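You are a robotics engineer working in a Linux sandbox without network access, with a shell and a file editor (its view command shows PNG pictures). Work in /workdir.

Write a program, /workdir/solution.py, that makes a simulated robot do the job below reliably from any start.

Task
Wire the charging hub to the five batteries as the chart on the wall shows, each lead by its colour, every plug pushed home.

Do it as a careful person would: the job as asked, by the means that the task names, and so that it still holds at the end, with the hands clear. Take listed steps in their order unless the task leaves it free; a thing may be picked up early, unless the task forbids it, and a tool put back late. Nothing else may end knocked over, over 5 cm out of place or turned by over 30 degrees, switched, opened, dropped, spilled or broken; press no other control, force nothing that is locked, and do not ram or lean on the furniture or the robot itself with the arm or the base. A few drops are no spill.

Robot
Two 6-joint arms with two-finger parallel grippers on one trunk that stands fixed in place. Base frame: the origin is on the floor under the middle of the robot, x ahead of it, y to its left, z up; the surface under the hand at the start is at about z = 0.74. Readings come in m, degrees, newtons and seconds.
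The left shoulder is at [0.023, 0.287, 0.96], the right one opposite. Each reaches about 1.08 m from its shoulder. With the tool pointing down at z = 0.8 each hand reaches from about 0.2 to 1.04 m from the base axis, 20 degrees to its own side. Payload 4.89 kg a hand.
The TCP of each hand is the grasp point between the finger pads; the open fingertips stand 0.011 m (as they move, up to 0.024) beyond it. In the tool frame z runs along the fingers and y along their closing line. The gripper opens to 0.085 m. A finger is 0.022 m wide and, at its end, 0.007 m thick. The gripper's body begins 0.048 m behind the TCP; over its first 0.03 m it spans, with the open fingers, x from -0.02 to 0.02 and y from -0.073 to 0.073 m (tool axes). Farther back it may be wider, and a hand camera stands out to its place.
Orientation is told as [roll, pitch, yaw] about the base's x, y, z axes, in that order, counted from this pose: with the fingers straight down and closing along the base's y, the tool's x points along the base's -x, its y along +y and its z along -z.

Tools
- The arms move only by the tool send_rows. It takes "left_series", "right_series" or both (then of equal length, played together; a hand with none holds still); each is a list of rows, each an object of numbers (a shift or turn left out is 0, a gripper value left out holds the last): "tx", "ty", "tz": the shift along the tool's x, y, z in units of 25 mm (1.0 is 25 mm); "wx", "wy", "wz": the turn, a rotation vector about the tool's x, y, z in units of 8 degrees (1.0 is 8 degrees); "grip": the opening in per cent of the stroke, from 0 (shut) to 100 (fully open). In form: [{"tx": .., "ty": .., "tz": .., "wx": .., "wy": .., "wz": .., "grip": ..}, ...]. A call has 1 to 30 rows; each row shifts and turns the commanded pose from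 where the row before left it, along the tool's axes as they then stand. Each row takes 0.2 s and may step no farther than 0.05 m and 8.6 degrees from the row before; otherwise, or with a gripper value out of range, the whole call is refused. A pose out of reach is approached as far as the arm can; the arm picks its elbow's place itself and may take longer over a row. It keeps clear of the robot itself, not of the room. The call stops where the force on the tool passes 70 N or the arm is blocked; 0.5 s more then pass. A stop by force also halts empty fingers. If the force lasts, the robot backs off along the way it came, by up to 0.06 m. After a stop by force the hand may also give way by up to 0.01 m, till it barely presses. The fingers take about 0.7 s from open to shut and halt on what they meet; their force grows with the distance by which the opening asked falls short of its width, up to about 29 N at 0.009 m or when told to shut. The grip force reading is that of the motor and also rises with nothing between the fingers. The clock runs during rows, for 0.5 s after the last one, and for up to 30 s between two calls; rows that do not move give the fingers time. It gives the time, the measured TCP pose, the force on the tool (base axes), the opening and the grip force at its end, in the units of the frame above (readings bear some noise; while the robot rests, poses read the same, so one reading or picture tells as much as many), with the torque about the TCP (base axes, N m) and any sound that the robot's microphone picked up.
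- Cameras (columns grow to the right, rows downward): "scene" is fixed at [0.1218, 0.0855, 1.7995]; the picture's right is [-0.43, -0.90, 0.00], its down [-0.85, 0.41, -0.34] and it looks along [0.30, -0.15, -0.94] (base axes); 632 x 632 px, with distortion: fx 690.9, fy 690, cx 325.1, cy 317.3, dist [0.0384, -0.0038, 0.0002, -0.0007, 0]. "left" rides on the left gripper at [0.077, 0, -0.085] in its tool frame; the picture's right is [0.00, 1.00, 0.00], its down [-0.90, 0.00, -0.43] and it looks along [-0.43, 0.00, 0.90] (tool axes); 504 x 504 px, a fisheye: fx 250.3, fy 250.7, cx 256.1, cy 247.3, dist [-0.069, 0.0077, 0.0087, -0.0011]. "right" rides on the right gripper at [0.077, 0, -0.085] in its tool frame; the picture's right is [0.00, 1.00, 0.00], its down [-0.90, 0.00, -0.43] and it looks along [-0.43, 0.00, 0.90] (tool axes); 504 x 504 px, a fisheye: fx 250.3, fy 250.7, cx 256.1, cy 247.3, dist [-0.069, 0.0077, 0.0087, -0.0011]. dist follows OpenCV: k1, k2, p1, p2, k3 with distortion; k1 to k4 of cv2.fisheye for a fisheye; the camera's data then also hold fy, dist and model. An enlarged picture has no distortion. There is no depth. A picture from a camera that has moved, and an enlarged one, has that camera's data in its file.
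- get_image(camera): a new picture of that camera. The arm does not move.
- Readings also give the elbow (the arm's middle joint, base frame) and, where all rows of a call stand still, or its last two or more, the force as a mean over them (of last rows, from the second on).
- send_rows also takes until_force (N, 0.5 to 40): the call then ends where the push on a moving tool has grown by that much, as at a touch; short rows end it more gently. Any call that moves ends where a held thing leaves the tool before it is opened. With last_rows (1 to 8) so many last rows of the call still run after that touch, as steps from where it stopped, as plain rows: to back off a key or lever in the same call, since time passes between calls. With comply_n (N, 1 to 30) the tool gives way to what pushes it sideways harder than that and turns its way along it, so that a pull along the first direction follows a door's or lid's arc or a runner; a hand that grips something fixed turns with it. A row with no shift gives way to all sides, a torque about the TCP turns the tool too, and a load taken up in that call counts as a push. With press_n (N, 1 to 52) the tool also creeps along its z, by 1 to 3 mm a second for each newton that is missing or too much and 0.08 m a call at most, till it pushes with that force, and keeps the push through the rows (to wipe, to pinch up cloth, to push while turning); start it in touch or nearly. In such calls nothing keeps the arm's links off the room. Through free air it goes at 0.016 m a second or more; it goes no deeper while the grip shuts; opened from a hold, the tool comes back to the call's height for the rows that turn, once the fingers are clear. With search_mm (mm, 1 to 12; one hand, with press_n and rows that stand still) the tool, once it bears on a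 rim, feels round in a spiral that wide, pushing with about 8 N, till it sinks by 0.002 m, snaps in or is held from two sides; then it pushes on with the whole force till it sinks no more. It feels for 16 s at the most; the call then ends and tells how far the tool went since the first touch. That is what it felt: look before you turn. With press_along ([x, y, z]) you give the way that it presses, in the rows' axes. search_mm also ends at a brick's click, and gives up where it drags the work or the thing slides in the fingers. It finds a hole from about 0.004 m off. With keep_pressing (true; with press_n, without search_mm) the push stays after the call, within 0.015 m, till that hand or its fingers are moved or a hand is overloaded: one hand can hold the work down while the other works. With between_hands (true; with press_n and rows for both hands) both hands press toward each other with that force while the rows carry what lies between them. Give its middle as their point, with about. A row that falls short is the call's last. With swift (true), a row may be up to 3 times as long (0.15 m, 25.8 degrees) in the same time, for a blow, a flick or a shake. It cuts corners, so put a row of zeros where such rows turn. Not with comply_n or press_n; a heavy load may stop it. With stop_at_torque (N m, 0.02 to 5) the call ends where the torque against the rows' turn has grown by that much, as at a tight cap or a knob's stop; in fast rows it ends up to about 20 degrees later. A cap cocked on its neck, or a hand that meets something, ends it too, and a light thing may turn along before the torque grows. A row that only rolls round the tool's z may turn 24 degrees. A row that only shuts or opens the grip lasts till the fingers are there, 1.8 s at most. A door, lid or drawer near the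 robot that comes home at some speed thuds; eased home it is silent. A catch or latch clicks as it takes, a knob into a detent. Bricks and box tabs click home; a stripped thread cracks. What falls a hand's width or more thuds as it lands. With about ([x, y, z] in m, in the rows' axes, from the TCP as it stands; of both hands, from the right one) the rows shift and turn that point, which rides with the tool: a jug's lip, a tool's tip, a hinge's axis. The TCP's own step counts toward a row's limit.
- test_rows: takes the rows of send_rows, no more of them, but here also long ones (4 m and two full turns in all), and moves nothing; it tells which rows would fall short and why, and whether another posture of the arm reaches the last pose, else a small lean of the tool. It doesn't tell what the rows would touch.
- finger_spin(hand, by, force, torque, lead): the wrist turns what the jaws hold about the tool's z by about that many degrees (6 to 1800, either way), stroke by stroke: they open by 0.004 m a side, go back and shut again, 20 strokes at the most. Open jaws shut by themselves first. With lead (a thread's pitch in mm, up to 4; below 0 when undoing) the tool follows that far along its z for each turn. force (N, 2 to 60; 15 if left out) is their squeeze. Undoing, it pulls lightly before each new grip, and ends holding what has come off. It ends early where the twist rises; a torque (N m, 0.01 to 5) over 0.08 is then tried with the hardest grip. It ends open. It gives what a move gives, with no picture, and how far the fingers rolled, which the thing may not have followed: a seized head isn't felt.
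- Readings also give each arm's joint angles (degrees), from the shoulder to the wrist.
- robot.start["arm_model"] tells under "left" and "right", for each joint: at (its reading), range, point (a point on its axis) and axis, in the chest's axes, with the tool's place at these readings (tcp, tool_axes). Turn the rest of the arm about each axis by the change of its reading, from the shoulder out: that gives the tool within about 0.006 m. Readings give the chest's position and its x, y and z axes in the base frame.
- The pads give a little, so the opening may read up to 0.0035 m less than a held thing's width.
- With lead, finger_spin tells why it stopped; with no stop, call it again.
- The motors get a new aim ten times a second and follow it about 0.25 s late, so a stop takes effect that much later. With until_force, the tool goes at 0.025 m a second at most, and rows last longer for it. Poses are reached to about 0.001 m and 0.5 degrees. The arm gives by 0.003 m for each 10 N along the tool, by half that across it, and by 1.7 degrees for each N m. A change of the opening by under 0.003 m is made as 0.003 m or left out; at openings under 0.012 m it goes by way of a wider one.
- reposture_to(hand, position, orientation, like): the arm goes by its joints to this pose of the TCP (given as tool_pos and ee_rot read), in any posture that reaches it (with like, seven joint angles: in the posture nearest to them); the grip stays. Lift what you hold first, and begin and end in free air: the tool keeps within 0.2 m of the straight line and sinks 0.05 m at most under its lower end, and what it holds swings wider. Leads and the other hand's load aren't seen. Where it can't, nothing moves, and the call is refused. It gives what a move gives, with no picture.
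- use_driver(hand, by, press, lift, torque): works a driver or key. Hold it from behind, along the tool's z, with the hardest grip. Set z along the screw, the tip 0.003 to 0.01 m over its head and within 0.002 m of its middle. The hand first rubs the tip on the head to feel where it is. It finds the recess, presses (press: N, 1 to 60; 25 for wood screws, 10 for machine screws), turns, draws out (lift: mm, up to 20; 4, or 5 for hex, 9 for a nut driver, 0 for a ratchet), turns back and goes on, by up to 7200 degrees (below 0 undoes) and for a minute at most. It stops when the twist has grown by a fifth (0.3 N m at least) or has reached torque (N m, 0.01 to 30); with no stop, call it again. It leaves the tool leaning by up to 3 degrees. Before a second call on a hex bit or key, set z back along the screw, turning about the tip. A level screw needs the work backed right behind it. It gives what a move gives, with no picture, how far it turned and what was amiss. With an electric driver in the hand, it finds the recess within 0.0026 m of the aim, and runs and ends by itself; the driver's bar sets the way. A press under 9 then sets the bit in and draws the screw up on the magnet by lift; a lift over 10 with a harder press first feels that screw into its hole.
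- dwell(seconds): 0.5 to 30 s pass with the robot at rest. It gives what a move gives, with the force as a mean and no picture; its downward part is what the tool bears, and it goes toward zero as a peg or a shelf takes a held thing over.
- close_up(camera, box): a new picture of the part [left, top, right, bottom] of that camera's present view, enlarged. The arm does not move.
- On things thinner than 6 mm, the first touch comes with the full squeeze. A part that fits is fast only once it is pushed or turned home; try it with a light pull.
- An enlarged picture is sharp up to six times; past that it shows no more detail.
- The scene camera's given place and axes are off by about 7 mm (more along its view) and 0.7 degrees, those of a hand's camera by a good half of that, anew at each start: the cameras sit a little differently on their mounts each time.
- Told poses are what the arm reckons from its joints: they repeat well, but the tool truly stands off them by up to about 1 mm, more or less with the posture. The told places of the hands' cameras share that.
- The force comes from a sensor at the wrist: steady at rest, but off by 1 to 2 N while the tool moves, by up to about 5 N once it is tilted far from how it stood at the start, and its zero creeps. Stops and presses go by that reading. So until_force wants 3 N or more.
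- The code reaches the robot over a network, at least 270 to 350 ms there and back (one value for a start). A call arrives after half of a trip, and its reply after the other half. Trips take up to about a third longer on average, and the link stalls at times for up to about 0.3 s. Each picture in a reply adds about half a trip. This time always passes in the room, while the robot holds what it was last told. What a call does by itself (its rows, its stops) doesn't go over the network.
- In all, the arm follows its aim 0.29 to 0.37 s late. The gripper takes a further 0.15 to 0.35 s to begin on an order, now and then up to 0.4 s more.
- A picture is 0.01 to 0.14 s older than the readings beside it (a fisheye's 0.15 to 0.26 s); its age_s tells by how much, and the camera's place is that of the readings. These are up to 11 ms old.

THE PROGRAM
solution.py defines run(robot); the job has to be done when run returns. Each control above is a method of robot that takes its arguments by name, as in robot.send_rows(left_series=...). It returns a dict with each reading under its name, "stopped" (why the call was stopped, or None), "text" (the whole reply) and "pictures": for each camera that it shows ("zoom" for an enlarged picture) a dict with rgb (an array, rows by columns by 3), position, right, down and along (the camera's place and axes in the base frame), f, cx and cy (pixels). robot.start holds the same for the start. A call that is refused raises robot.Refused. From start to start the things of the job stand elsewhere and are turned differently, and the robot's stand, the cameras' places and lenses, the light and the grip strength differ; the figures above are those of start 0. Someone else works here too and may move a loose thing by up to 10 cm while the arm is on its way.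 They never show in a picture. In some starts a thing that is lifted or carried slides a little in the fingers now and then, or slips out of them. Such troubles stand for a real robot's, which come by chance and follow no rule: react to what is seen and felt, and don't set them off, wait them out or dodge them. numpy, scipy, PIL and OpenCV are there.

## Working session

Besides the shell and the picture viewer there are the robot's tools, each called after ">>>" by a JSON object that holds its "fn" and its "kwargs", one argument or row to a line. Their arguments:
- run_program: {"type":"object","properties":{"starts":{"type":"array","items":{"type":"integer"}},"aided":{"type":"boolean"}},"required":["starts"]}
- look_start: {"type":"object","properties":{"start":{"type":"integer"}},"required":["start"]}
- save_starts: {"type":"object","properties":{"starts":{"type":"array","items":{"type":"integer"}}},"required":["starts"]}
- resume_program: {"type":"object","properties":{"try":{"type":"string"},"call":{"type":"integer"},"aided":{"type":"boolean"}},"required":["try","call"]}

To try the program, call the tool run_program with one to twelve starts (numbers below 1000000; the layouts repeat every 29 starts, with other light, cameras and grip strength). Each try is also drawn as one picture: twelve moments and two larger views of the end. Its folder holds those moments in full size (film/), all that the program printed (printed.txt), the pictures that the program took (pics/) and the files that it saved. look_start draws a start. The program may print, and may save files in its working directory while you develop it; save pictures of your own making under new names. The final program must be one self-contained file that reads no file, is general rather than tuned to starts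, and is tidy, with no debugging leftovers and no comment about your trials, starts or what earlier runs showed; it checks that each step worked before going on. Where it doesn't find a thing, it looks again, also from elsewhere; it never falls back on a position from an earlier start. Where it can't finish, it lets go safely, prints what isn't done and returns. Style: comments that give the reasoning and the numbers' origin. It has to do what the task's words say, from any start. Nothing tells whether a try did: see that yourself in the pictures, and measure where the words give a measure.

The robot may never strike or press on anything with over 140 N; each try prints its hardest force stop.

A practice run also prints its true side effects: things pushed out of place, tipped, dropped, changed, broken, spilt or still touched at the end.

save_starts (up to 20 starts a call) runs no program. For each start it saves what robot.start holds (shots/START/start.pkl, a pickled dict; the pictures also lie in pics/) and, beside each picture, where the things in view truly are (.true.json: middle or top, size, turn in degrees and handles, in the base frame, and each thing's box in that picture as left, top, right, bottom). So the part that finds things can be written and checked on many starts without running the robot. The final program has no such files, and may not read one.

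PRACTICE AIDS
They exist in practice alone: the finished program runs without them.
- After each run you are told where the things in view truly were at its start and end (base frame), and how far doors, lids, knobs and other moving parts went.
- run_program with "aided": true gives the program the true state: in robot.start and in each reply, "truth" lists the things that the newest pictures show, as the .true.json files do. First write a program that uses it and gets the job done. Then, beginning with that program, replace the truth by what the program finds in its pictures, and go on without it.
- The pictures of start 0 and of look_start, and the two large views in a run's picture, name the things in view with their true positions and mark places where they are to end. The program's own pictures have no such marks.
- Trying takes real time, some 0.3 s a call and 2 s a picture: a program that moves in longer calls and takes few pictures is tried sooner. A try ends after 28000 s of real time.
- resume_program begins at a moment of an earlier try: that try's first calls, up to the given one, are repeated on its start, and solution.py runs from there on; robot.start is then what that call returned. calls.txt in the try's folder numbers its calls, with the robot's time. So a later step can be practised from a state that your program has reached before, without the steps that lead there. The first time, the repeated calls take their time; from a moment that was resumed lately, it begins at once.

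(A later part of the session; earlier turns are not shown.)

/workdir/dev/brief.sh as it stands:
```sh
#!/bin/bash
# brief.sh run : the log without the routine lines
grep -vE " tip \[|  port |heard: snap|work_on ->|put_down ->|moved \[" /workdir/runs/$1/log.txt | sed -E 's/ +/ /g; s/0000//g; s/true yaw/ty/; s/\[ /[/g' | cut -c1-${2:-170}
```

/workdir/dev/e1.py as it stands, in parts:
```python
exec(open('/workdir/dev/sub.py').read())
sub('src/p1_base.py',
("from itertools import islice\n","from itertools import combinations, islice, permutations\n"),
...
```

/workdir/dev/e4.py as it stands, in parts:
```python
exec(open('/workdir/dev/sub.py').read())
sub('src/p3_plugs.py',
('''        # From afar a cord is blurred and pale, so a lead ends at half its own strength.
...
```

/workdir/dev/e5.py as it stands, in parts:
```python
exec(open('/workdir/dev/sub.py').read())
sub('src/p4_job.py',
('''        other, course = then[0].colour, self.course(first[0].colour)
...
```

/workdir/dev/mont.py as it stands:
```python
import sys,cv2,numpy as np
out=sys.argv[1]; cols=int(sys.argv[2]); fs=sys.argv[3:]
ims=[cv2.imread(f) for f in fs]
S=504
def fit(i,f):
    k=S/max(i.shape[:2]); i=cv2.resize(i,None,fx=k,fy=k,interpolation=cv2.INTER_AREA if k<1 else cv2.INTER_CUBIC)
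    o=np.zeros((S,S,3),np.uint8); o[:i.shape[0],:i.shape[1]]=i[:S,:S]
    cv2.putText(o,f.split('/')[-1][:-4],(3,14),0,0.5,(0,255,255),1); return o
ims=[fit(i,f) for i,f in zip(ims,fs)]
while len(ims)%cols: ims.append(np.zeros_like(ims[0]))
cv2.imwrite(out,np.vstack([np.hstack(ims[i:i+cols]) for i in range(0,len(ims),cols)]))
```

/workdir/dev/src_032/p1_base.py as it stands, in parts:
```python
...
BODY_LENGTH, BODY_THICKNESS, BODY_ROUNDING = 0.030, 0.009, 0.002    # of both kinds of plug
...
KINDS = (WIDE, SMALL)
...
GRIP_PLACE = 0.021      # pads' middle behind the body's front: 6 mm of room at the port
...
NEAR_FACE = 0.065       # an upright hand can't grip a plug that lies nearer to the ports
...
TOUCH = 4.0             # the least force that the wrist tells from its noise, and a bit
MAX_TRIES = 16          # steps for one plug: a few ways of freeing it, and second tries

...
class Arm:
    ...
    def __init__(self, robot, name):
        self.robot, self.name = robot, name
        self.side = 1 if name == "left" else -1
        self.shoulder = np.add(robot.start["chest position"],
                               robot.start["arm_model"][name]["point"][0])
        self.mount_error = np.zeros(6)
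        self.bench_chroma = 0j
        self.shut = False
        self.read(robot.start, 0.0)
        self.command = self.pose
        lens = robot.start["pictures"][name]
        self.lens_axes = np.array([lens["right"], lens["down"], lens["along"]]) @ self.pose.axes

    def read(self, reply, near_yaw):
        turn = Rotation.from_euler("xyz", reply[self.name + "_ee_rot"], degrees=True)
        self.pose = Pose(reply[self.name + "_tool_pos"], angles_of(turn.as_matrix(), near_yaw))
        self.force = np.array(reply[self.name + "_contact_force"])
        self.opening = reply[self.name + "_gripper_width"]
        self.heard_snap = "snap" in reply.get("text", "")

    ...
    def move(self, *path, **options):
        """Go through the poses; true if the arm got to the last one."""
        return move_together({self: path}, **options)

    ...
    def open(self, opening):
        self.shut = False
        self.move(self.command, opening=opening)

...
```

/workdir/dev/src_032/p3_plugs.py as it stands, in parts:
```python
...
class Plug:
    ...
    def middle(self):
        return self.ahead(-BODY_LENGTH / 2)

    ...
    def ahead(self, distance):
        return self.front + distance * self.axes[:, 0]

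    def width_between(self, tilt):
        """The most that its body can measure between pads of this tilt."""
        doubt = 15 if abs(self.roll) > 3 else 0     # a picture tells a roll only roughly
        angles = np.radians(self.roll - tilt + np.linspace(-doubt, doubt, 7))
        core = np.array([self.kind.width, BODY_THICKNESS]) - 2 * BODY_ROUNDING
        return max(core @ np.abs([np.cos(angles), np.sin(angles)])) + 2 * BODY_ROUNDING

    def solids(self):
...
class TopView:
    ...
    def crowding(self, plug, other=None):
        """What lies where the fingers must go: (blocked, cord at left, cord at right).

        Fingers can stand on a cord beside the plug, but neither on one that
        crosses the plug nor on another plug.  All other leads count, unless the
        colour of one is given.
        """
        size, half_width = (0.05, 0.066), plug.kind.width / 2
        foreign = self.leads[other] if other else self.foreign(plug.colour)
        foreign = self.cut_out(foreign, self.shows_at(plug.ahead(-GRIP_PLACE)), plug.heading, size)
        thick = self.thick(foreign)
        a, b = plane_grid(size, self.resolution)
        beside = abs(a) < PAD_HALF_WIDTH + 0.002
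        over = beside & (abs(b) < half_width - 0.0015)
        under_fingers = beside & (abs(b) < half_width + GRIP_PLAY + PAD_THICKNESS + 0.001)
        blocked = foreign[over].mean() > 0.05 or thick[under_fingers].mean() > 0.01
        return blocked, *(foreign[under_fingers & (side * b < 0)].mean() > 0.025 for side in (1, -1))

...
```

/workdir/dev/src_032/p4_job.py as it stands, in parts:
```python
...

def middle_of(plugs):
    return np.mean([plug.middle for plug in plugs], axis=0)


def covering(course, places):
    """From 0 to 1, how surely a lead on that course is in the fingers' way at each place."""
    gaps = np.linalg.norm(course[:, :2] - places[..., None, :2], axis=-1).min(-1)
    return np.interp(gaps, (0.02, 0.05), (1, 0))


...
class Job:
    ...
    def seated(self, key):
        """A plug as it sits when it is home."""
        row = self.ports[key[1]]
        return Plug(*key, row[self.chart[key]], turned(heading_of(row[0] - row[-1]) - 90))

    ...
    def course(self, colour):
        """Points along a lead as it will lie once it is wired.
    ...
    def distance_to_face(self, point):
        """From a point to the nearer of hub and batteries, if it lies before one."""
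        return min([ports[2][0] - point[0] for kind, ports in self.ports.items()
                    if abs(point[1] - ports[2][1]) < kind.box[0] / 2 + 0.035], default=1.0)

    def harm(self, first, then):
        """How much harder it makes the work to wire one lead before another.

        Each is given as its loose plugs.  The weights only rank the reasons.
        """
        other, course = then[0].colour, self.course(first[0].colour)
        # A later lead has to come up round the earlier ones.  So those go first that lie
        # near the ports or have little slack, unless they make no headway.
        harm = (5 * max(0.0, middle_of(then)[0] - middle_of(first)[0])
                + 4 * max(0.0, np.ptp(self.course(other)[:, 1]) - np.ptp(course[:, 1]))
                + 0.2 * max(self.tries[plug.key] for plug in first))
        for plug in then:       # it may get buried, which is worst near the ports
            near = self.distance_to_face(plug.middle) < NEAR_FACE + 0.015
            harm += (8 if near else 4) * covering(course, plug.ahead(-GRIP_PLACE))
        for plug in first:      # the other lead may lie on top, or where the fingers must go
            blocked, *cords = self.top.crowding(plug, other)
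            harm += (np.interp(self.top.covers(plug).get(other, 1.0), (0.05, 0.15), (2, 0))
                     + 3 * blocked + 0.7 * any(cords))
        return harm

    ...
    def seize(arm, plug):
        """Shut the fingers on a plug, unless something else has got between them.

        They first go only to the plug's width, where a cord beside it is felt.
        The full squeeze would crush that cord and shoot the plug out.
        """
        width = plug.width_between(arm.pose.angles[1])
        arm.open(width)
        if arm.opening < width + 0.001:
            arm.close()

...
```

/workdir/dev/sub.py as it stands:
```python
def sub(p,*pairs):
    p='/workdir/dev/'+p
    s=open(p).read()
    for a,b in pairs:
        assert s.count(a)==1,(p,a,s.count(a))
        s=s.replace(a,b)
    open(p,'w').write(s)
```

```bash
cd /workdir; dev/brief.sh 033_start8 190 | awk '$1>=237 && $1<=270'; grep -n "^24[0-8] " runs/033_start8/calls.txt | cut -c1-400; python dev/mont.py v/a.png 3 runs/033_start8/v061_examine.jpg runs/033_start8/v066_examine.jpg runs/033_start26/v072_examine.jpg; cat dev/order.py; head -c 1500 runs/033_start8/calls.txt
```

```text
 237 388.3 survey v060 real 1034 yS(-89,-94,-75) bW(-234,282,84) bS(-234,-264,-93) 
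 237 388.3 next_lead -> (<yellow small [352.7 -93.9 746. ] a[-75. 0. -0.]>)
 237 388.3 pick_up (<yellow small [352.7 -93.9 746. ] a[-75. 0. -0.]>)
 240 393.6 loose v061_examine <yellow small [353.8 -93.4 744.4] a[-73.8 -0.1 -0.6]> 0.7200 err [-0.8 -0.5 0.4] ty -74. tilt 90 (0.7400, 0.7490)
 243 400.6 touch_down -> 0.0024 right <[352.1 -87.7 764. ] [-73.8 0. 0. ]>
 245 403.5 light -> 0.0131 asked 0.0130 force 0.3000
 246 405.2 close -> 0.0026 43.5000 z 9.4000
 248 408.3 pick_up -> ()
 251 411.6 survey v063 real 1104 yS(-83,-99,-72) bW(-234,282,84) bS(-234,-263,-93) 
 251 411.6 next_lead -> (<blue wide [207.4 281.8 746. ] a[84. 0. 0.]>, <blue small [207.4 -263.3 746. ] a[-93. 0. -0.]>)
 251 411.6 pick_up (<blue wide [207.4 281.8 746. ] a[84. 0. 0.]>, <blue small [207.4 -263.3 746. ] a[-93. 0. -0.]>)
 252 411.6 NO REACH left <[209.3 269.3 768.6] [84. 8. 27.]> (row 6 (row 6: the arm would meet the robot's body; short by 0.003 m and 0.0 degrees; no clear posture reaches the last pose from 
 252 411.6 pick_up -> ()
 254 411.6 survey v065 real 1111 yS(-83,-99,-72) bW(-234,282,84) bS(-234,-263,-93) 
 254 411.6 next_lead -> (<yellow small [358.8 -99.3 746. ] a[-72. 0. -0.]>)
 254 411.6 pick_up (<yellow small [358.8 -99.3 746. ] a[-72. 0. -0.]>)
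 257 418.5 loose v066_examine <yellow small [360.1 -98.9 744.3] a[-69.7 -0. -0.8]> 0.6800 err [-0.6 -1. 0.4] ty -70. tilt 90 (0.7400, 0.7490)
 260 425.4 touch_down -> 0.0002 right <[358. -93.2 764. ] [-69.7 0. 0. ]>
 262 427.8 light -> 0.0131 asked 0.0130 force 0.5000
 263 429.5 close -> 0.0128 43.7000 z 4.2000
 264 431.1 pick_up -> ((right, <yellow small [5.6 -0. -23.9] a[0. 0. -1.1]>, <yellow small [360.1 -98.9 744.3] a[-69.7 -0. -0.8]>))
 264 431.1 plug_in right <yellow small [5.6 -0. -23.9] a[0. 0. -1.1]>
 267 442.2 carry -> True <[401.7 -227.5 799. ] [-0.3 -0. 1.1]>
240:240 393.9 s close_up
241:241 395.8 s test_rows
242:242 397.5 s send_rows
243:243 400.6 s send_rows
244:244 401.7 s send_rows
245:245 403.5 s send_rows
246:246 405.2 s send_rows
247:247 406.7 s send_rows
248:248 408.3 s send_rows
exec(open('/workdir/dev/off.py').read())
import os,re
seen=set()
for run in sorted(glob.glob('/workdir/runs/0*'),reverse=True):
    run=os.path.basename(run); st=int(run.split('start')[1])
    if st in seen or not os.path.exists(f'/workdir/runs/{run}/log.txt'): continue
    ns=[int(re.search(r'survey v(\d+)',l).group(1)) for l in open(f'/workdir/runs/{run}/log.txt') if 'survey v' in l]
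    try: j,loose=offline_job(run,ns[0])
    except Exception as e: continue
    if len(loose)<10: continue
    seen.add(st); t=time.time()
    leads={p.colour:[e for e in loose if e.colour==p.colour] for p in loose}
    H={(a,b):j.harm(leads[a],leads[b]) for a,b in permutations(leads,2)}
    best=min(permutations(leads),key=lambda o:sum(map(H.get,combinations(o,2))))
    out=[]
    for a,b in combinations(best,2):
        for p in leads[b]:
            c=covering(j.course(a),p.ahead(-GRIP_PLACE))
            if c>0.25: out.append(f'{a[0]}>{b[0]}{p.kind.name[0].upper()}({(p.middle[0]-j.middle[0])*1000:.0f}):{c:.1f}')
    print(run,''.join(c[0] for c in best),round(sum(map(H.get,combinations(best,2))),1),' '.join(out),'| nogrip',[p.colour[0]+p.kind.name[0].upper() for p in loose if not j.grips(p,j.top)],round(time.time()-t,1))
1 0.2 s get_image
2 0.8 s get_image
3 3.0 s send_rows
4 3.3 s get_image
5 3.8 s get_image
6 6.2 s send_rows
7 6.5 s close_up
8 7.0 s close_up
9 9.3 s send_rows
10 9.6 s close_up
11 10.0 s close_up
12 12.3 s send_rows
13 12.6 s close_up
14 13.1 s close_up
15 15.6 s send_rows
16 15.9 s close_up
17 16.4 s close_up
18 18.3 s send_rows
19 18.6 s close_up
20 19.1 s close_up
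21 21.2 s send_rows
22 21.7 s close_up
23 22.2 s close_up
24 25.1 s send_rows
25 25.5 s get_image
26 25.9 s get_image
27 27.5 s send_rows
28 30.2 s send_rows
29 30.5 s close_up
30 33.7 s send_rows
31 34.0 s get_image
32 34.5 s get_image
33 35.8 s test_rows
34 40.7 s send_rows
35 41.0 s close_up
36 41.8 s test_rows
37 43.5 s send_rows
38 46.4 s send_rows
39 47.5 s send_rows
40 49.0 s send_rows
41 51.0 s send_rows
42 51.3 s test_rows
43 55.9 s send_rows
44 56.2 s close_up
45 57.2 s test_rows
46 59.0 s send_rows
47 62.2 s send_rows
48 63.8 s send_rows
49 65.3 s send_rows
50 69.7 s send_rows
51 70.0 s test_rows
52 71.9 s send_rows
53 72.2 s close_up
54 73.8 s send_rows
55 74.9 s send_rows
56 77.4 s send_rows
57 81.4 s send_rows
58 83.0 s send_rows
59 84.5 s send_rows
60 85.8 s send_rows
61 86.1 s test_rows
62 88.2 s send_rows
63 88.5 s close_up
64 90.1 s send_rows
65 91.2 s send_rows
66 94.5 s send_rows
67 98.5 s send_rows
68 100.6 s send_rows
69 102.1 s send_rows
70 104.5 s send_rows
71 104.8 s get_image
72 105.3 s get_image
73 106.5 s get_image
74 106.9 s get_image
75 108.5 s test_rows
76 112.8 s send_rows
77 113.
```

View /workdir/v/a.png

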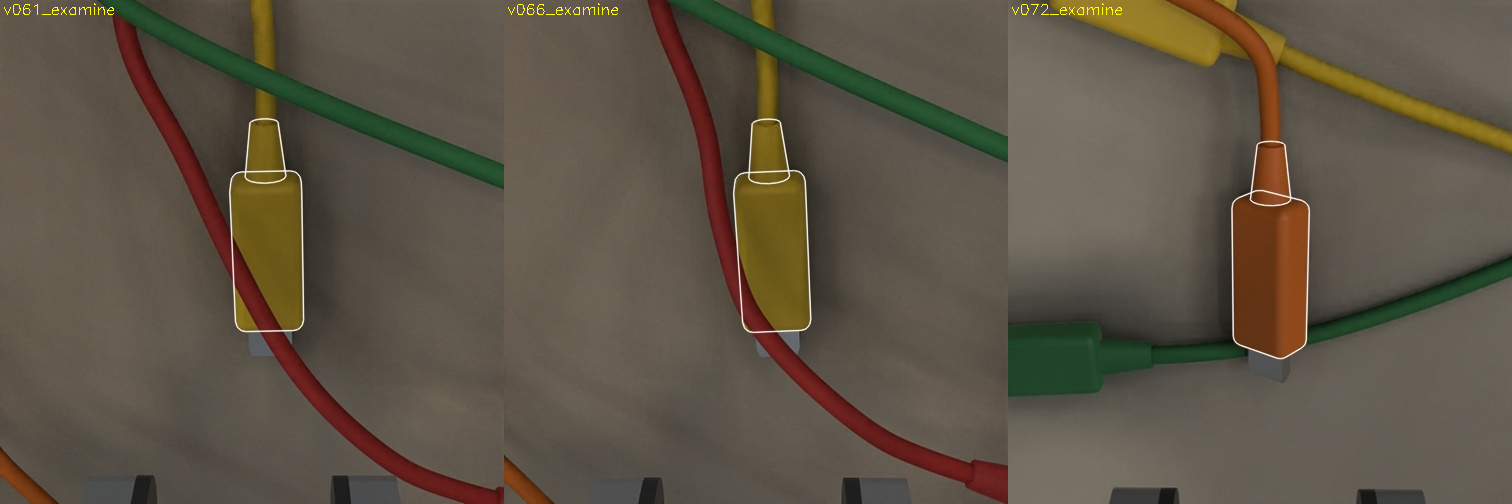

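```bash
cd /workdir; cat > dev/short.sh <<'E'
#!/bin/bash
# short.sh run : only the decisions and what went wrong
/workdir/dev/brief.sh $1 ${2:-150} | grep -vE "carry ->|plug_in (left|right)|joint True|pick_up -> \(\(|next_lead|(drag_out|tow|move_aside) (-> False)|touch_down|close ->|put_down (left|right)|find_|loose v|plug_in -> True|inspect|light ->" | sed -E 's/ real [0-9]+//; s/<([a-z])[a-z]+ ([a-z])[a-z]+ [^>]*>/\1\U\2/g'
E
chmod +x dev/short.sh; dev/short.sh 033_start7 180; for s in 24 11 3; do echo == $s; dev/short.sh 033_start$s 180; done
```

```text
 32 34.2 survey v021 rW(-17,276,87) rS(-34,-272,-96) oW(-117,436,87) oS(-126,-112,-90) yW(-31,382,87) yS(-36,-167,-93) gW(-55,202,87) gS(-77,-347,-93) bW(-232,281,90) bS(-
 32 34.2 pick_up (rW, rS)
 32 34.2 pick_up -> ()
 34 34.2 survey v023 rW(-17,275,87) rS(-34,-272,-96) oW(-116,436,87) oS(-126,-112,-90) yW(-31,381,90) yS(-36,-167,-93) gW(-55,201,87) gS(-77,-347,-93) bW(-231,281,90) bS(-
 34 34.2 move_aside rW
 34 34.2 drag_out rW
 43 55.2 drag_out -> True
 46 56.9 survey v026 rW(-36,275,93) rS(-34,-272,-96) oW(-117,436,87) oS(-126,-112,-90) yW(-33,379,78) yS(-36,-167,-93) gW(-56,201,87) gS(-77,-347,-93) bW(-232,281,93) bS(-
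 46 56.9 pick_up (gW, gS)
 88 130.8 survey v032 rW(-35,275,90) rS(-34,-272,-96) oW(-117,436,90) oS(-127,-112,-93) yW(-33,380,78) yS(-35,-167,-90) bW(-232,281,90) bS(-230,-269,-90) 
 88 130.8 move_aside oS
 98 149.3 drag_out oS
 98 149.3 tow oS
 98 149.3 pick_up (yS, yW)
 98 149.3 pick_up -> ()
 101 153.5 survey v035 rW(-35,275,90) rS(-34,-272,-96) oW(-117,436,90) oS(-131,-112,-90) yW(-33,379,78) yS(-35,-167,-90) bW(-231,281,90) bS(-230,-269,-90) 
 101 153.5 move_aside oS
 110 170.1 drag_out oS
 110 170.1 tow oS
 110 170.1 move_aside yS
 110 170.1 drag_out yS
 119 191.0 drag_out -> True
 122 192.8 survey v039 rW(-35,275,90) rS(-34,-272,-96) oW(-117,436,90) oS(-135,-112,-90) yW(-33,379,78) yS(-65,-167,-93) bW(-231,281,90) bS(-230,-269,-90) 
 122 192.8 pick_up (rW, rS)
 122 192.8 pick_up -> ()
 124 192.8 survey v041 rW(-35,275,90) rS(-34,-272,-96) oW(-117,436,90) oS(-135,-112,-87) yW(-33,379,78) yS(-64,-167,-93) bW(-231,281,90) bS(-230,-269,-90) 
 124 192.8 move_aside oS
 138 221.3 move_aside -> True
 141 225.1 survey v044 rW(-35,275,90) rS(-34,-272,-96) oW(-115,417,84) oS(-160,-125,-87) yW(-33,379,78) yS(-65,-167,-93) bW(-231,281,90) bS(-230,-269,-90) 
 141 225.1 move_aside rW
 155 252.5 move_aside -> True
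 158 256.9 survey v047 rW(-85,281,93) rS(-34,-252,-96) oW(-115,416,84) oS(-160,-125,-87) yW(-33,379,84) yS(-64,-167,-93) bW(-232,280,93) bS(-230,-269,-90) 
 158 256.9 pick_up (rS, rW)
 158 256.9 pick_up -> ()
 160 256.9 survey v049 rW(-85,281,93) rS(-34,-252,-96) oW(-115,416,84) oS(-161,-125,-87) yW(-32,379,81) yS(-64,-167,-93) bW(-232,280,90) bS(-230,-269,-90) 
 160 256.9 move_aside rS
 174 285.4 move_aside -> True
 177 289.4 survey v052 rW(-79,257,96) rS(-86,-290,-96) oW(-115,416,84) oS(-161,-125,-87) yW(-32,379,81) yS(-65,-166,-96) bW(-232,280,90) bS(-230,-269,-90) 
 177 289.4 pick_up (yS, yW)
 180 295.6 pick_up -> ()
 183 300.6 survey v055 rW(-79,257,96) rS(-86,-290,-96) oW(-115,416,84) oS(-160,-125,-87) yW(-32,379,81) yS(-65,-166,-96) bW(-232,280,90) bS(-230,-269,-90) 
 183 300.6 move_aside yS
 200 334.4 move_aside -> True
 203 338.6 survey v059 rW(-79,257,96) rS(-86,-290,-96) oW(-115,416,84) oS(-161,-125,-87) yW(-36,301,90) yS(-131,-219,-102) bW(-232,280,90) bS(-230,-269,-90) 
 203 338.6 pick_up (oS, oW)
 245 409.9 survey v065 rW(-79,257,93) rS(-86,-289,-96) yW(-37,302,90) yS(-131,-219,-102) bW(-232,281,93) bS(-230,-268,-90) 
 245 409.9 pick_up (yW, yS)
 245 409.9 pick_up -> ()
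 247 409.9 survey v067 rW(-79,257,93) rS(-86,-290,-96) yW(-36,301,87) yS(-131,-219,-102) bW(-232,281,90) bS(-230,-268,-90) 
 247 409.9 move_aside yW
 261 439.2 move_aside -> True
 264 443.4 survey v070 rW(-75,258,93) rS(-86,-290,-96) yW(-84,324,90) yS(-125,-207,-105) bW(-232,280,93) bS(-230,-268,-90) 
 264 443.4 pick_up (yW, yS)
 304 520.1 survey v076 rW(-78,258,93) rS(-86,-290,-96) bW(-232,282,93) bS(-231,-268,-93) 
 304 520.1 pick_up (rW, rS)
 353 606.6 survey v083 bW(-232,280,90) bS(-230,-269,-90) 
 353 606.6 pick_up (bW, bS)
 404 682.5 plug_in_again bW
 422 721.7 plug_in_again -> None
== 24
 32 37.5 survey v021 rW(-47,310,87) rS(-41,-238,-87) oW(-172,413,96) oS(-125,-132,-87) yW(-37,246,75) yS(-89,-291,-75) gW(-140,233,99) gS(-46,-307,-78) bW(-226,231,96) bS(-
 32 37.5 move_aside rS
 32 37.5 drag_out rS
 41 60.1 drag_out -> True
 44 62.1 survey v024 rW(-47,310,87) rS(-69,-237,-87) oW(-172,413,96) oS(-124,-131,-84) yW(-37,246,75) yS(-89,-291,-78) gW(-141,233,99) gS(-55,-305,-63) bW(-226,231,96) bS(
 44 62.1 move_aside oS
 58 90.5 move_aside -> True
 61 94.3 survey v027 rW(-48,310,87) rS(-69,-238,-90) oW(-168,371,93) oS(-158,-174,-87) yW(-37,246,75) yS(-90,-292,-78) gW(-141,233,99) gS(-55,-305,-63) bW(-226,231,96) bS(
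 61 94.3 pick_up (gW, gS)
 103 172.4 survey v033 rW(-48,310,87) rS(-69,-238,-87) oW(-169,371,93) oS(-159,-174,-81) yW(-38,245,78) yS(-92,-290,-78) bW(-226,231,96) bS(-183,-315,-87) 
 103 172.4 move_aside rS
 117 200.5 move_aside -> True
 120 204.3 survey v036 rW(-52,266,90) rS(-145,-249,-90) oW(-168,371,93) oS(-160,-175,-78) yW(-38,234,75) yS(-92,-289,-78) bW(-225,231,93) bS(-183,-315,-84) 
 120 204.3 pick_up (oS, oW)
 123 210.6 pick_up -> ()
 126 218.1 survey v039 rW(-52,266,90) rS(-145,-249,-90) oW(-168,371,93) oS(-159,-175,-78) yW(-38,234,72) yS(-92,-289,-78) bW(-225,231,93) bS(-183,-315,-87) 
 126 218.1 move_aside oS
 140 250.3 move_aside -> True
 143 253.9 survey v042 rW(-52,266,87) rS(-148,-252,-96) oW(-166,201,93) oS(-130,-339,-84) yW(-39,229,69) yS(-92,-288,-78) bW(-226,231,96) bS(-183,-315,-87) 
 143 253.9 pick_up (yW, yS)
 146 260.4 pick_up -> ()
 149 264.9 survey v045 rW(-51,266,87) rS(-148,-252,-96) oW(-166,201,93) oS(-130,-339,-84) yW(-38,229,66) yS(-92,-288,-78) bW(-225,231,93) bS(-183,-315,-87) 
 149 264.9 pick_up (oW, oS)
 189 339.6 survey v051 rW(-51,265,87) rS(-146,-251,-87) yW(-39,229,69) yS(-92,-288,-78) bW(-225,231,96) bS(-183,-315,-84) 
 189 339.6 move_aside yW
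 203 366.4 move_aside -> True
 206 369.9 survey v054 rW(-57,263,93) rS(-148,-253,-93) yW(-115,245,78) yS(-94,-278,-78) bW(-225,231,93) bS(-183,-314,-87) 
 206 369.9 pick_up (yW, yS)
 245 448.0 survey v060 rW(-57,264,99) rS(-163,-264,-99) bW(-226,232,96) bS(-183,-314,-87) 
 245 448.0 pick_up (rW, rS)
 286 529.1 survey v066 bW(-226,231,96) bS(-183,-315,-84) 
 286 529.1 pick_up (bW, bS)
== 11
 33 33.6 survey v022 rW(-11,125,87) rS(-10,-422,-90) oW(-228,199,93) oS(-182,-345,-84) yW(-92,143,93) yS(-92,-404,-93) gW(-48,78,87) gS(-78,-469,-93) bW(-117,211,87) bS(-13
 33 33.6 move_aside yW
 47 60.8 move_aside -> True
 51 64.8 survey v026 rW(-12,125,90) rS(-10,-422,-90) oW(-229,198,96) oS(-183,-345,-87) yW(-86,158,90) yS(-92,-386,-84) gW(-48,77,87) gS(-78,-469,-93) bW(-117,211,90) bS(-1
 51 64.8 pick_up (rW, rS)
 51 64.8 pick_up -> ()
 54 64.8 survey v029 rW(-12,125,90) rS(-10,-422,-90) oW(-228,199,93) oS(-182,-345,-84) yW(-86,158,90) yS(-92,-386,-84) gW(-48,77,87) gS(-78,-469,-93) bW(-117,211,90) bS(-1
 54 64.8 move_aside rW
 54 64.8 drag_out rW
 63 85.0 drag_out -> True
 66 86.9 survey v032 rW(-22,125,90) rS(-10,-422,-90) oW(-228,199,93) oS(-183,-345,-87) yW(-86,158,90) yS(-92,-387,-84) gW(-48,77,84) gS(-78,-469,-93) bW(-117,211,87) bS(-1
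 66 86.9 pick_up (gW, gS)
 107 157.4 survey v038 rW(-22,125,93) rS(-11,-422,-93) oW(-229,199,96) oS(-182,-345,-84) yW(-86,158,90) yS(-92,-387,-81) bW(-117,211,87) bS(-130,-337,-90) 
 107 157.4 pick_up (rW, rS)
 107 157.4 pick_up -> ()
 109 157.4 survey v040 rW(-22,125,93) rS(-10,-422,-90) oW(-229,199,96) oS(-183,-345,-87) yW(-86,158,90) yS(-92,-387,-84) bW(-116,211,87) bS(-130,-337,-93) 
 109 157.4 move_aside rW
 109 157.4 drag_out rW
 118 178.5 drag_out -> True
 121 180.2 survey v043 rW(-49,125,93) rS(-10,-420,-90) oW(-229,199,93) oS(-183,-345,-87) yW(-86,158,90) yS(-92,-387,-84) bW(-117,211,90) bS(-130,-337,-90) 
 121 180.2 pick_up (rS, rW)
 121 180.2 pick_up -> ()
 123 180.2 survey v045 rW(-49,125,93) rS(-10,-420,-93) oW(-229,199,93) oS(-183,-345,-87) yW(-86,158,90) yS(-92,-387,-84) bW(-117,211,90) bS(-130,-337,-90) 
 123 180.2 move_aside rS
 137 208.8 move_aside -> True
 140 213.0 survey v048 rW(-44,90,93) rS(-86,-455,-93) oW(-228,199,93) oS(-182,-345,-84) yW(-86,158,90) yS(-92,-386,-84) bW(-117,211,90) bS(-130,-336,-93) 
 140 213.0 pick_up (rW, rS)
 181 287.4 survey v054 oW(-229,199,96) oS(-183,-345,-87) yW(-86,158,90) yS(-92,-386,-84) bW(-117,211,87) bS(-130,-337,-93) 
 181 287.4 pick_up (bW, bS)
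 221 355.1 survey v060 oW(-229,199,93) oS(-182,-345,-87) yW(-86,157,90) yS(-92,-385,-84) 
 221 355.1 pick_up (oW, oS)
 [call 238 t 384.3] STOPPED stopped in row 4 (right hand): the held thing left the tool; the commanded pose is now the measured one
 238 384.3 joint False <[231.1 135.9 865.3] [89.7 5.7 -0. ]> [-1.2 -1.8 -0.8] 0.0171 <[266.3 -279.8 865. ] [-81.3 -7.4 26.9]> [0.4 -0.9 -0.9] 0.
 254 411.4 survey v065 oS(-180,-328,-81) yW(-86,157,90) yS(-92,-385,-84) 
 254 411.4 pick_up (oS)
 275 447.1 survey v069 yW(-86,157,90) yS(-92,-385,-84) 
 275 447.1 pick_up (yW, yS)
== 3
 32 32.2 survey v021 rW(-172,355,108) rS(-13,-165,-75) oW(-108,266,45) oS(-196,-255,-96) yW(-18,282,87) yS(-51,-254,-84) gW(-135,205,96) gS(-58,-334,-81) bW(-202,137,90) bS
 32 32.2 pick_up (rS, rW)
 32 32.2 pick_up -> ()
 34 32.2 survey v023 rW(-171,356,108) rS(-13,-165,-75) oW(-108,266,45) oS(-196,-255,-96) yW(-18,282,87) yS(-51,-254,-84) gW(-135,205,96) gS(-58,-334,-81) bW(-202,137,90) b
 34 32.2 move_aside gS
 48 59.5 move_aside -> True
 51 63.4 survey v026 rW(-171,356,108) rS(-13,-165,-75) oW(-109,267,48) oS(-196,-255,-96) yW(-17,282,87) yS(-51,-254,-84) gW(-129,161,96) gS(-87,-376,-81) bW(-202,137,90) b
 51 63.4 pick_up (yW, yS)
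 98 147.7 survey v033 rW(-169,350,111) rS(-29,-163,-45) oW(-107,267,48) oS(-196,-254,-96) gW(-129,162,99) gS(-87,-377,-78) bW(-202,137,90) bS(-205,-408,-93) 
 98 147.7 pick_up (oW, oS)
 137 213.8 survey v039 rW(-169,351,111) rS(-30,-164,-45) gW(-129,162,99) gS(-87,-378,-78) bW(-211,134,81) bS(-205,-408,-90) 
 137 213.8 move_aside rS
 151 237.6 move_aside -> True
 154 240.3 survey v042 rW(-148,301,108) rS(-86,-211,-45) gW(-130,163,93) gS(-87,-378,-78) bW(-211,134,81) bS(-204,-408,-90) 
 154 240.3 pick_up (gW, gS)
 204 320.5 survey v049 rW(-148,301,108) rS(-88,-218,-48) bW(-211,134,81) bS(-205,-408,-90) 
 204 320.5 pick_up (rS, rW)
 243 389.5 survey v055 bW(-211,134,81) bS(-205,-408,-90) 
 243 389.5 pick_up (bS, bW)
 243 389.5 pick_up -> ()
 245 389.5 survey v057 bW(-211,134,81) bS(-205,-408,-90) 
 245 389.5 move_aside bS
 246 389.5 NO REACH right <[240. -417.2 768.1] [-65. 0. -40.]> (row 6 (row 6: the arm would meet the robot's body; short by 0.096 m and 0.0 degrees; another posture of the arm reac
 250 396.9 NO REACH right <[241.2 -419. 768.1] [-65.3 0. -40. ]> (row 2 (row 2: the arm would meet the robot's body; short by 0.093 m and 0.0 degrees; another posture of the arm re
 [call 254 t 407.4] STOPPED stopped in row 1 (right hand): the held thing left the tool; the commanded pose is now the measured one
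 261 419.9 move_aside -> True
 264 424.0 survey v060 bW(-212,118,99) bS(-87,-405,-90) 
 264 424.0 pick_up (bW, bS)
```

```bash
cd /workdir; sed -E 's/ +/ /g; s/0000//g' runs/033_start7/log.txt | awk '($1>=88 && $1<=110)' | cut -c1-170 | grep -v survey; echo ...; sed -E 's/ +/ /g; s/0000//g' runs/033_start7/log.txt | tail -n 92 | cut -c1-170 | grep -v "port \|survey\|fit v09[0-9]_check\|fit v08[7-9]_check"
```

```text
 88 130.8 next_lead -> (<yellow wide [408.6 379.6 745.9] a[78. 0. 0.]>, <yellow small [ 405.9 -167.1 745.9] a[-90. 0. -0.]>)
 88 130.8 move_aside <orange small [ 314.5 -112.2 745.9] a[-93. 0. -0.]>
 91 136.6 loose v033_examine <orange small [ 315.2 -113.3 744.4] a[-91.9 0.6 0.5]> 0.8200 err [-0.7 -0.3 0.3] true yaw -92. tilt 90 (0.7400, 0.7490)
 95 144.8 touch_down -> 0.0003 right <[ 315.2 -113.3 765.9] [-91.9 0. 0. ]>
 96 146.4 light -> 0.0149 asked 0.0130 force 4.9000
 98 149.3 move_aside -> False
 98 149.3 drag_out <orange small [ 314.5 -112.2 745.9] a[-93. 0. -0.]>
 98 149.3 drag_out -> False
 98 149.3 tow <orange small [ 314.5 -112.2 745.9] a[-93. 0. -0.]>
 98 149.3 tow -> False
 98 149.3 pick_up (<yellow small [ 405.9 -167.1 745.9] a[-90. 0. -0.]>, <yellow wide [408.6 379.6 745.9] a[78. 0. 0.]>)
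 98 149.3 pick_up -> ()
 101 153.5 next_lead -> (<yellow wide [408.7 379.4 745.9] a[78. 0. 0.]>, <yellow small [ 406. -167.3 745.9] a[-90. 0. -0.]>)
 101 153.5 move_aside <orange small [ 310.5 -112.5 745.9] a[-90. 0. -0.]>
 104 159.4 loose v036_examine <orange small [ 311.4 -113.8 744.4] a[-88.7 0. -0.2]> 0.8800 err [-0.6 -0.8 0.4] true yaw -89. tilt 90 (0.7400, 0.7490)
 107 165.5 touch_down -> 0.0005 right <[ 311.4 -113.8 765.9] [-88.7 0. 0. ]>
 108 167.1 light -> 0.0143 asked 0.0130 force 5.2000
 110 170.1 move_aside -> False
 110 170.1 drag_out <orange small [ 310.5 -112.5 745.9] a[-90. 0. -0.]>
 110 170.1 drag_out -> False
 110 170.1 tow <orange small [ 310.5 -112.5 745.9] a[-90. 0. -0.]>
 110 170.1 tow -> False
 110 170.1 move_aside <yellow small [ 406. -167.3 745.9] a[-90. 0. -0.]>
 110 170.1 move_aside -> False
 110 170.1 drag_out <yellow small [ 406. -167.3 745.9] a[-90. 0. -0.]>
...
 335 578.9 fit v080_measure_hold <red small [ 405.6 -116.7 774.5] a[-0. -0.7 -0.1]> 0.7500 moved [-1.9 -0.8 -0.5] err [-1.4 -0.7 -0.5] true yaw 0. tilt 90 (0.7700, 0.7800
 336 580.9 True tip [-6.6 0.4 0.3] [-0. 0.7 -0.1] F [-0.4 -0.1 0.2] 0.0127
 337 582.1 True tip [-2.5 -0.3 -0.9] [-0.1 0.8 -0.2] F [-0.8 -0.1 0.6] 0.0127
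 338 583.8 12 False tip [-1.2 -0.1 -0.3] [-0.1 0.7 -0.1] F [-0.4 -0.6 0.6] 0.0127
 339 584.9 True tip [-6.4 -0.5 -0.3] [-0. 0.8 -0.1] F [ 0.1 -0.3 0.3] 0.0127
 340 586.1 True tip [-6.5 -0.2 4.7] [ 0.4 0.6 -0.5] F [-0.3 -0.1 -0.1] 0.0127
 341 588.5 4. False tip [0.2 0.3 4.6] [ 0.3 0.7 -0.5] F [-1. -0.3 0. ] 0.0127
 342 588.5 fit v081_measure_hold <red small [ 419.8 -115.5 780. ] a[ 0.3 -0.1 1. ]> 0.7400 moved [-0.1 0. 0.3] err [-1.2 -0.5 -1.1] true yaw 0. tilt 90 (0.7760, 0.7850)
 343 590.5 True tip [-5. 0.4 4.8] [ 0.3 0.6 -0.4] F [ 0.2 -0.4 0.1] 0.0127
 344 591.7 True tip [-6.2 0. 0.4] [-0.2 0.8 -1.5] F [ 0.2 -0.1 0.4] 0.0127
 345 592.9 True tip [-2.8 -0.2 -0.5] [-0.2 0.8 -1.6] F [-0.1 0. 0.4] 0.0127
 346 595.6 12 False tip [2.1 0. 0.1] [-0.1 0.9 -1.6] F [-0.9 0. -0.2] 0.0127
 [call 347 t 599.8] ['heard: snap']
 347 599.8 31 False tip [ 8.3 0.2 -2.2] [-0.1 0.9 -3.2] F [-29.2 1. 4.9] 0.0127
 348 601.0 True tip [ 8.3 0.2 -2.3] [ 0.1 0.9 -3. ] F [ 1.6 0.3 -1. ] 0.0127
 350 604.6 plug_in -> True
 353 606.6 next_lead -> (<blue wide [209.8 280.2 745.9] a[90. 0. 0.]>, <blue small [ 211. -268.7 745.9] a[-90. 0. -0.]>)
 353 606.6 pick_up (<blue wide [209.8 280.2 745.9] a[90. 0. 0.]>, <blue small [ 211. -268.7 745.9] a[-90. 0. -0.]>)
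 356 612.3 loose v084_examine <blue wide [209.7 283.1 744.3] a[90.3 0.4 -0.5]> 0.8900 err [-0.3 1.6 0.3] true yaw 90. tilt 90 (0.7400, 0.7490)
 359 618.6 touch_down -> -0.0003 left <[213.1 270.1 768.6] [90.3 8. 27. ]>
 360 620.0 light -> 0.0180 asked 0.0175 force 0.
 361 621.5 close -> 0.0177 29.7000 z 4.5000
 364 625.9 loose v085_examine <blue small [ 211.1 -269.1 744.4] a[-89.8 -0.3 0.5]> 0.8800 err [ 0.1 -0.1 0.3] true yaw -90. tilt 90 (0.7400, 0.7490)
 367 632.2 touch_down -> -0.0002 right <[ 214.4 -259.9 767.9] [-89.8 -8. 14. ]>
 368 633.7 light -> 0.0139 asked 0.0136 force 0.2000
 369 635.3 close -> 0.0136 29.7000 z 4.2000
 370 639.5 joint True <[373.4 231.7 865.2] [-0.1 4.1 27.5]> [-0.8 0.7 -1.6] 0.0177 <[ 377.5 -104.7 864.9] [ 0.3 -3.8 14. ]> [-0.1 -0.5 0.8] 0.0136
 370 639.5 pick_up -> ((left, <blue wide [ 0.9 0. -27.8] a[ -0.1 -3.8 -27.4]>, <blue wide [209.7 283.1 744.3] a[90.3 0.4 -0.5]>), (right, <blue small [ 3.1 0. -25.5] a[ -
 370 639.5 plug_in left <blue wide [ 0.9 0. -27.8] a[ -0.1 -3.8 -27.4]>
 372 641.8 carry -> True <[392.4 231.8 796.8] [-0. 3.8 27.4]>
 373 641.8 fit v086_measure_hold <blue wide [407. 233.2 772.7] a[-0.7 -3. 1.2]> 0.8000 moved [1.5 0.1 0.6] err [ 2.5 1.2 -0.3] true yaw -1. tilt 91 (0.7670, 0.7780)
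 374 643.8 True tip [-5.9 0.5 -0.7] [ 0.5 6.5 26.1] F [-1.3 -0.3 -0.7] 0.0177
 375 645.0 True tip [-3.6 0.1 0.6] [ 0.5 6.5 26.1] F [-0.9 0.1 -1.2] 0.0177
 376 648.7 12 False tip [ 6.4 -0.2 0. ] [ 0.5 6.6 25.9] F [-1.2 0.9 -1.4] 0.0170
 377 652.9 31 True tip [16.5 0.2 -2. ] [ 0.5 6.7 25. ] F [-23.3 3. 0.2] 0.0170
 378 654.1 True tip [16.5 0.3 -1.9] [ 0.6 6.6 25.1] F [-1.7 2.2 -1.2] 0.0170
 379 655.7 6 False tip [16.2 0.3 -1.9] [ 0.6 6.6 25.5] F [-1.7 1.5 -0.2] 0.0170
 381 658.8 plug_in -> True
 381 658.8 plug_in right <blue small [ 3.1 0. -25.5] a[ -0.1 3.8 -13.7]>
 384 663.1 carry -> True <[398.5 -2.3 797.1] [ 0.1 -3.8 13.7]>
 385 663.1 fit v087_measure_hold <blue small [406.9 -4.6 773.2] a[0.9 1.2 0.1]> 0.7200 moved [-1.2 -0.5 -0.3] err [-1.1 -0.7 -0.9] true yaw 1. tilt 90 (0.7690, 0.7790)
 386 665.0 True tip [-6.4 -0.1 0.2] [-0.8 -5.1 14. ] F [ 0.3 -0.8 0.9] 0.0133
 387 666.2 True tip [-2.9 0.1 -0.2] [-0.8 -5. 14. ] F [-0.2 -0.7 0.4] 0.0133
 388 669.2 12 False tip [ 3. 0.1 -0.2] [-0.6 -5.2 13.5] F [-0.3 0.3 1. ] 0.0133
 [call 389 t 673.4] ['heard: snap']
 389 673.4 31 False tip [10.5 0.4 -1.8] [-0.4 -5.1 12.3] F [-30.2 -0.2 5.4] 0.0133
 390 674.6 True tip [10.3 0.4 -1.8] [-0.5 -5. 12.3] F [-2.2 -1.1 3.4] 0.0133
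 392 678.2 plug_in -> True
 392 678.2 inspect
 404 682.5 inspect -> False
 404 682.5 plug_in_again <blue wide [422.9 233.4 776.1] a[0.4 1.6 2.2]>
 409 698.9 touch_down -> -0.0003 left <[416.9 233.3 795.6] [0.4 0. 0. ]>
 410 700.5 light -> 0.0177 asked 0.0171 force 0.
 411 702.1 close -> 0.0170 29.9000 z 31.3000
 412 704.3 plug_in left <blue wide [ 5.9 0. -19.1] a[-0. 0.9 2. ]>
 414 706.8 carry -> True <[400.8 233.7 795.7] [-0.1 -0.9 -2. ]>
 415 706.8 fit v098_measure_hold <blue wide [405.2 233.9 776.4] a[-0.3 0.3 -1.3]> 0.6100 moved [-0.6 -0.3 -0.2] err [ 0.7 -0.1 0.5] true yaw 0. tilt 89 (0.7710, 0.7810)
 416 708.7 True tip [-6.2 -0. -0.3] [ 0.1 -0.9 -1. ] F [-0.6 0.3 0.3] 0.0170
 417 709.9 True tip [-2.7 0.1 -0.2] [ 0.1 -0.9 -1. ] F [0.1 0.6 0.4] 0.0170
 418 713.1 12 False tip [ 4.7 -0.6 -0.1] [ 0. -0.9 -1.6] F [0. 0. 0.3] 0.0170
 [call 419 t 717.3] ['heard: snap']
 419 717.3 31 False tip [11.5 -0.5 -2.3] [ 0.4 -1.1 -2.7] F [-29.5 -0.4 6.6] 0.0167
 420 718.5 True tip [11.3 -0.6 -2.3] [ 0.3 -1.2 -2.8] F [-0.7 1.1 1.2] 0.0167
 422 721.7 plug_in -> True
 422 721.7 plug_in_again -> None
 422 721.7 inspect
 434 725.5 inspect -> True
```

```bash
cd /workdir; python dev/order.py > /tmp/order_old.txt; cd dev; python - <<'E'
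exec(open('/workdir/dev/sub.py').read())
sub('src/p3_plugs.py',
('''        core = np.array([self.kind.width, BODY_THICKNESS]) - 2 * BODY_ROUNDING
        return max(core @ np.abs([np.cos(angles), np.sin(angles)])) + 2 * BODY_ROUNDING
''','''        return max(self.kind.width * abs(np.cos(angles)) + BODY_THICKNESS * abs(np.sin(angles)))
'''),
('''        over = beside & (abs(b) < half_width - 0.0015)
''','''        over = (abs(a - GRIP_PLACE + BODY_LENGTH / 2) < BODY_LENGTH / 2) & (abs(b) < half_width - 0.0015)
'''))
sub('src/p4_job.py',
('''        # A later lead has to come up round the earlier ones.  So those go first that lie
        # near the ports or have little slack, unless they make no headway.
        harm = (5 * max(0.0, middle_of(then)[0] - middle_of(first)[0])
                + 4 * max(0.0, np.ptp(self.course(other)[:, 1]) - np.ptp(course[:, 1]))
                + 0.2 * max(self.tries[plug.key] for plug in first))
        for plug in then:       # it may get buried, which is worst near the ports
            near = self.distance_to_face(plug.middle) < NEAR_FACE + 0.015
            harm += (8 if near else 4) * covering(course, plug.ahead(-GRIP_PLACE))
''','''        # A later lead has to come up round the earlier ones.  So those go first that have
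        # little slack or are half done, unless they make no headway.
        harm = (6 * max(0.0, np.ptp(self.course(other)[:, 1]) - np.ptp(course[:, 1]))
                + 4 * any((other, kind) in self.plugged for kind in KINDS)
                + max(0, *(self.tries[plug.key] - MAX_TRIES // 3 for plug in first)))
        for plug in then:
            # It may get buried, which is worst near the ports.
            near = self.distance_to_face(plug.middle) < NEAR_FACE + 0.015
            harm += (8 if near else 4) * covering(course, plug.ahead(-GRIP_PLACE))
            # Its cord may have to go round the other's plug, and near the ports it levers that out.
            port, own = (self.seated((colour, plug.kind)).front for colour in (first[0].colour, other))
            side = self.arms[plug.kind].side
            wraps = side * own[1] < side * port[1] < side * plug.middle[1]
            harm += (1 + wraps) * np.interp((port - plug.middle)[0], (0.04, 0.14), (1.5, 0))
'''),
('''def middle_of(plugs):
    return np.mean([plug.middle for plug in plugs], axis=0)


''',''),
('''        arm.open(width)
        if arm.opening < width + 0.001:
''','''        if arm.open(width) and arm.opening < width + 0.001:
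'''))
sub('src/p1_base.py',
('''        self.shut = False
        self.move(self.command, opening=opening)
''','''        self.shut = False
        return self.move(self.command, opening=opening)
'''),
('MAX_TRIES = 16 ','MAX_TRIES = 24 '))
E
cd ..; cat dev/off.py | head -40; python dev/order.py > /tmp/order_new.txt; paste <(cut -c1-22 /tmp/order_old.txt) <(cut -d' ' -f2- /tmp/order_new.txt)
```

```text
import glob,pickle,time,sys
for f in sorted(glob.glob('/workdir/dev/src/p*.py')): exec(open(f).read())
np.set_printoptions(precision=4,suppress=True,linewidth=220)
KN={k.name:k for k in KINDS}
def L(f): return pickle.load(open(f,'rb'))
def draw(view,plug,im=None,col=(255,255,255)):
    im=view.rgb.copy() if im is None else im
    for s in plug.solids()[:2]:
        cv2.polylines(im,[cv2.convexHull((view.project(s)*16).astype(np.int32))],True,col,1,cv2.LINE_AA,4)
    return im
def sheet(ims,cols,out,S=None):
    if S: ims=[cv2.resize(i,(S,int(S*i.shape[0]/i.shape[1])),interpolation=cv2.INTER_AREA) for i in ims]
    ims=list(ims)
    while len(ims)%cols: ims.append(ims[0]*0)
    cv2.imwrite(out,np.vstack([np.hstack(ims[i:i+cols]) for i in range(0,len(ims),cols)])[...,::-1])

def V(d): return View(d['picture'],d['err'],d['chroma'])
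def roll(p): return np.degrees(np.arctan2(p.axes[2,1],p.axes[2,2]))

import types
def offline_job(run,n):
    """Job as it stood at the survey whose right-hand picture is number n."""
    dl,dr=L(glob.glob(f'/workdir/runs/{run}/v{n-1:03d}_look_left.pkl')[0]),L(glob.glob(f'/workdir/runs/{run}/v{n:03d}_look_right.pkl')[0])
    j=Job(types.SimpleNamespace(start=L('/workdir/shots/0/start.pkl')))
    j.ports={KN[k]:p for k,p in dl['ports'].items()}; j.middle=np.mean([p[2] for p in j.ports.values()],axis=0); j.bench=j.middle[2]-PORT_HEIGHT
    j.chart={(c,KN[k]):n for (c,k),n in dl['chart'].items()}; j.plugged={(c,KN[k]) for c,k in dl['home']}
    j.withdraw=lambda **k:None; j.check_port=lambda key:None
    for arm,d in zip(j.arms.values(),(dl,dr)): arm.look=(lambda d=d:V(d))
    return j,j.survey()
def top_image(j):
    t=j.top; size=(1.26,0.4); h=[v.rectify(t.centre,-Y,-X,size,t.resolution) for v in t.views]; c=h[0].shape[1]//2
    return np.ascontiguousarray(np.hstack([h[0][:,:c],h[1][:,c:]]))
def dot(j,im,p,col=(255,255,255),r=1): cv2.circle(im,tuple(np.round(j.top.pixels(p)).astype(int)),r,col,-1)
033_start8 oyrgb 3.7 y	yrgob 15.2 y>gS(-123):0.3 y>oS(-128):0.9 | nogrip ['yW', 'yS'] 0.8
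033_start7 rgyob 10.0 	rgyob 23.9 r>oS(-126):0.5 y>oS(-126):1.0 | nogrip ['rW', 'yS'] 0.5
033_start6 rygob 0.7  	rygob 2.9  | nogrip [] 0.6
033_start4 bgyro 11.2 	bgyro 28.0  | nogrip ['rS', 'yW', 'gW'] 0.5
033_start3 rgyob 8.8 r	yorgb 20.4 y>gS(-58):1.0 | nogrip ['rS', 'bS'] 0.5
033_start26 rygbo 0.8 	rygbo 5.1  | nogrip ['rW'] 0.5
033_start24 ogyrb 15.4	gyrob 27.1 g>oS(-125):0.7 y>rS(-41):0.3 y>oS(-125):1.0 r>oS(-125):1.0 | nogrip ['rS', 'yW'] 0.5
033_start21 yrogb 2.1 	yrogb 8.6  | nogrip ['rS', 'gS'] 0.4
033_start2 ygrob 2.5  	ygrob 11.5  | nogrip ['rS'] 0.6
033_start18 ybrgo 6.7 	ybrgo 13.2 y>gS(-108):0.8 | nogrip ['rS'] 0.6
033_start0 ygrob 1.4  	ygrob 6.6  | nogrip [] 0.4
032_start19 goyrb 13.9	goyrb 24.2 g>oS(-104):0.8 o>rS(-130):1.0 y>rS(-130):0.8 | nogrip ['gS'] 0.5
032_start12 ygbro 5.6 	ygbro 15.6 y>bW(-84):0.5 | nogrip ['yS'] 1.0
030_start28 gryob 5.8 	gyrob 12.5 y>rS(-107):1.0 | nogrip ['gS'] 0.9
030_start25 rbygo 2.1 	yrgbo 10.6 y>bS(-134):0.5 | nogrip [] 0.5
030_start22 yborg 6.2 	yborg 8.9 y>oS(-129):1.0 | nogrip ['yW'] 0.5
030_start17 gyrbo 4.3 	gyrbo 10.4 y>rS(-48):0.3 | nogrip ['oW'] 0.5
030_start16 ygrbo 1.6 	ygrbo 10.0  | nogrip ['yS'] 0.5
030_start14 rygob 4.2 	yrgob 9.1 y>rS(-120):1.0 | nogrip ['yW'] 0.8
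023_start9 ygorb 2.2  	ygrob 10.7  | nogrip ['rS', 'yW'] 0.8
023_start5 gryob 5.6  	ygrob 15.4  | nogrip ['rW', 'yS'] 0.7
023_start10 yrobg 2.9 	yrobg 5.7  | nogrip ['gS'] 0.4
023_start1 gyrob 8.0 y	gyrob 12.7 y>rS(-96):1.0 | nogrip ['yW'] 0.8
013_start27 yrogb 1.4 	yrgob 6.3  | nogrip ['rS', 'yS', 'bS'] 0.7
013_start23 ryogb 0.2 	ryogb 8.1  | nogrip ['rW', 'bS'] 0.7
```

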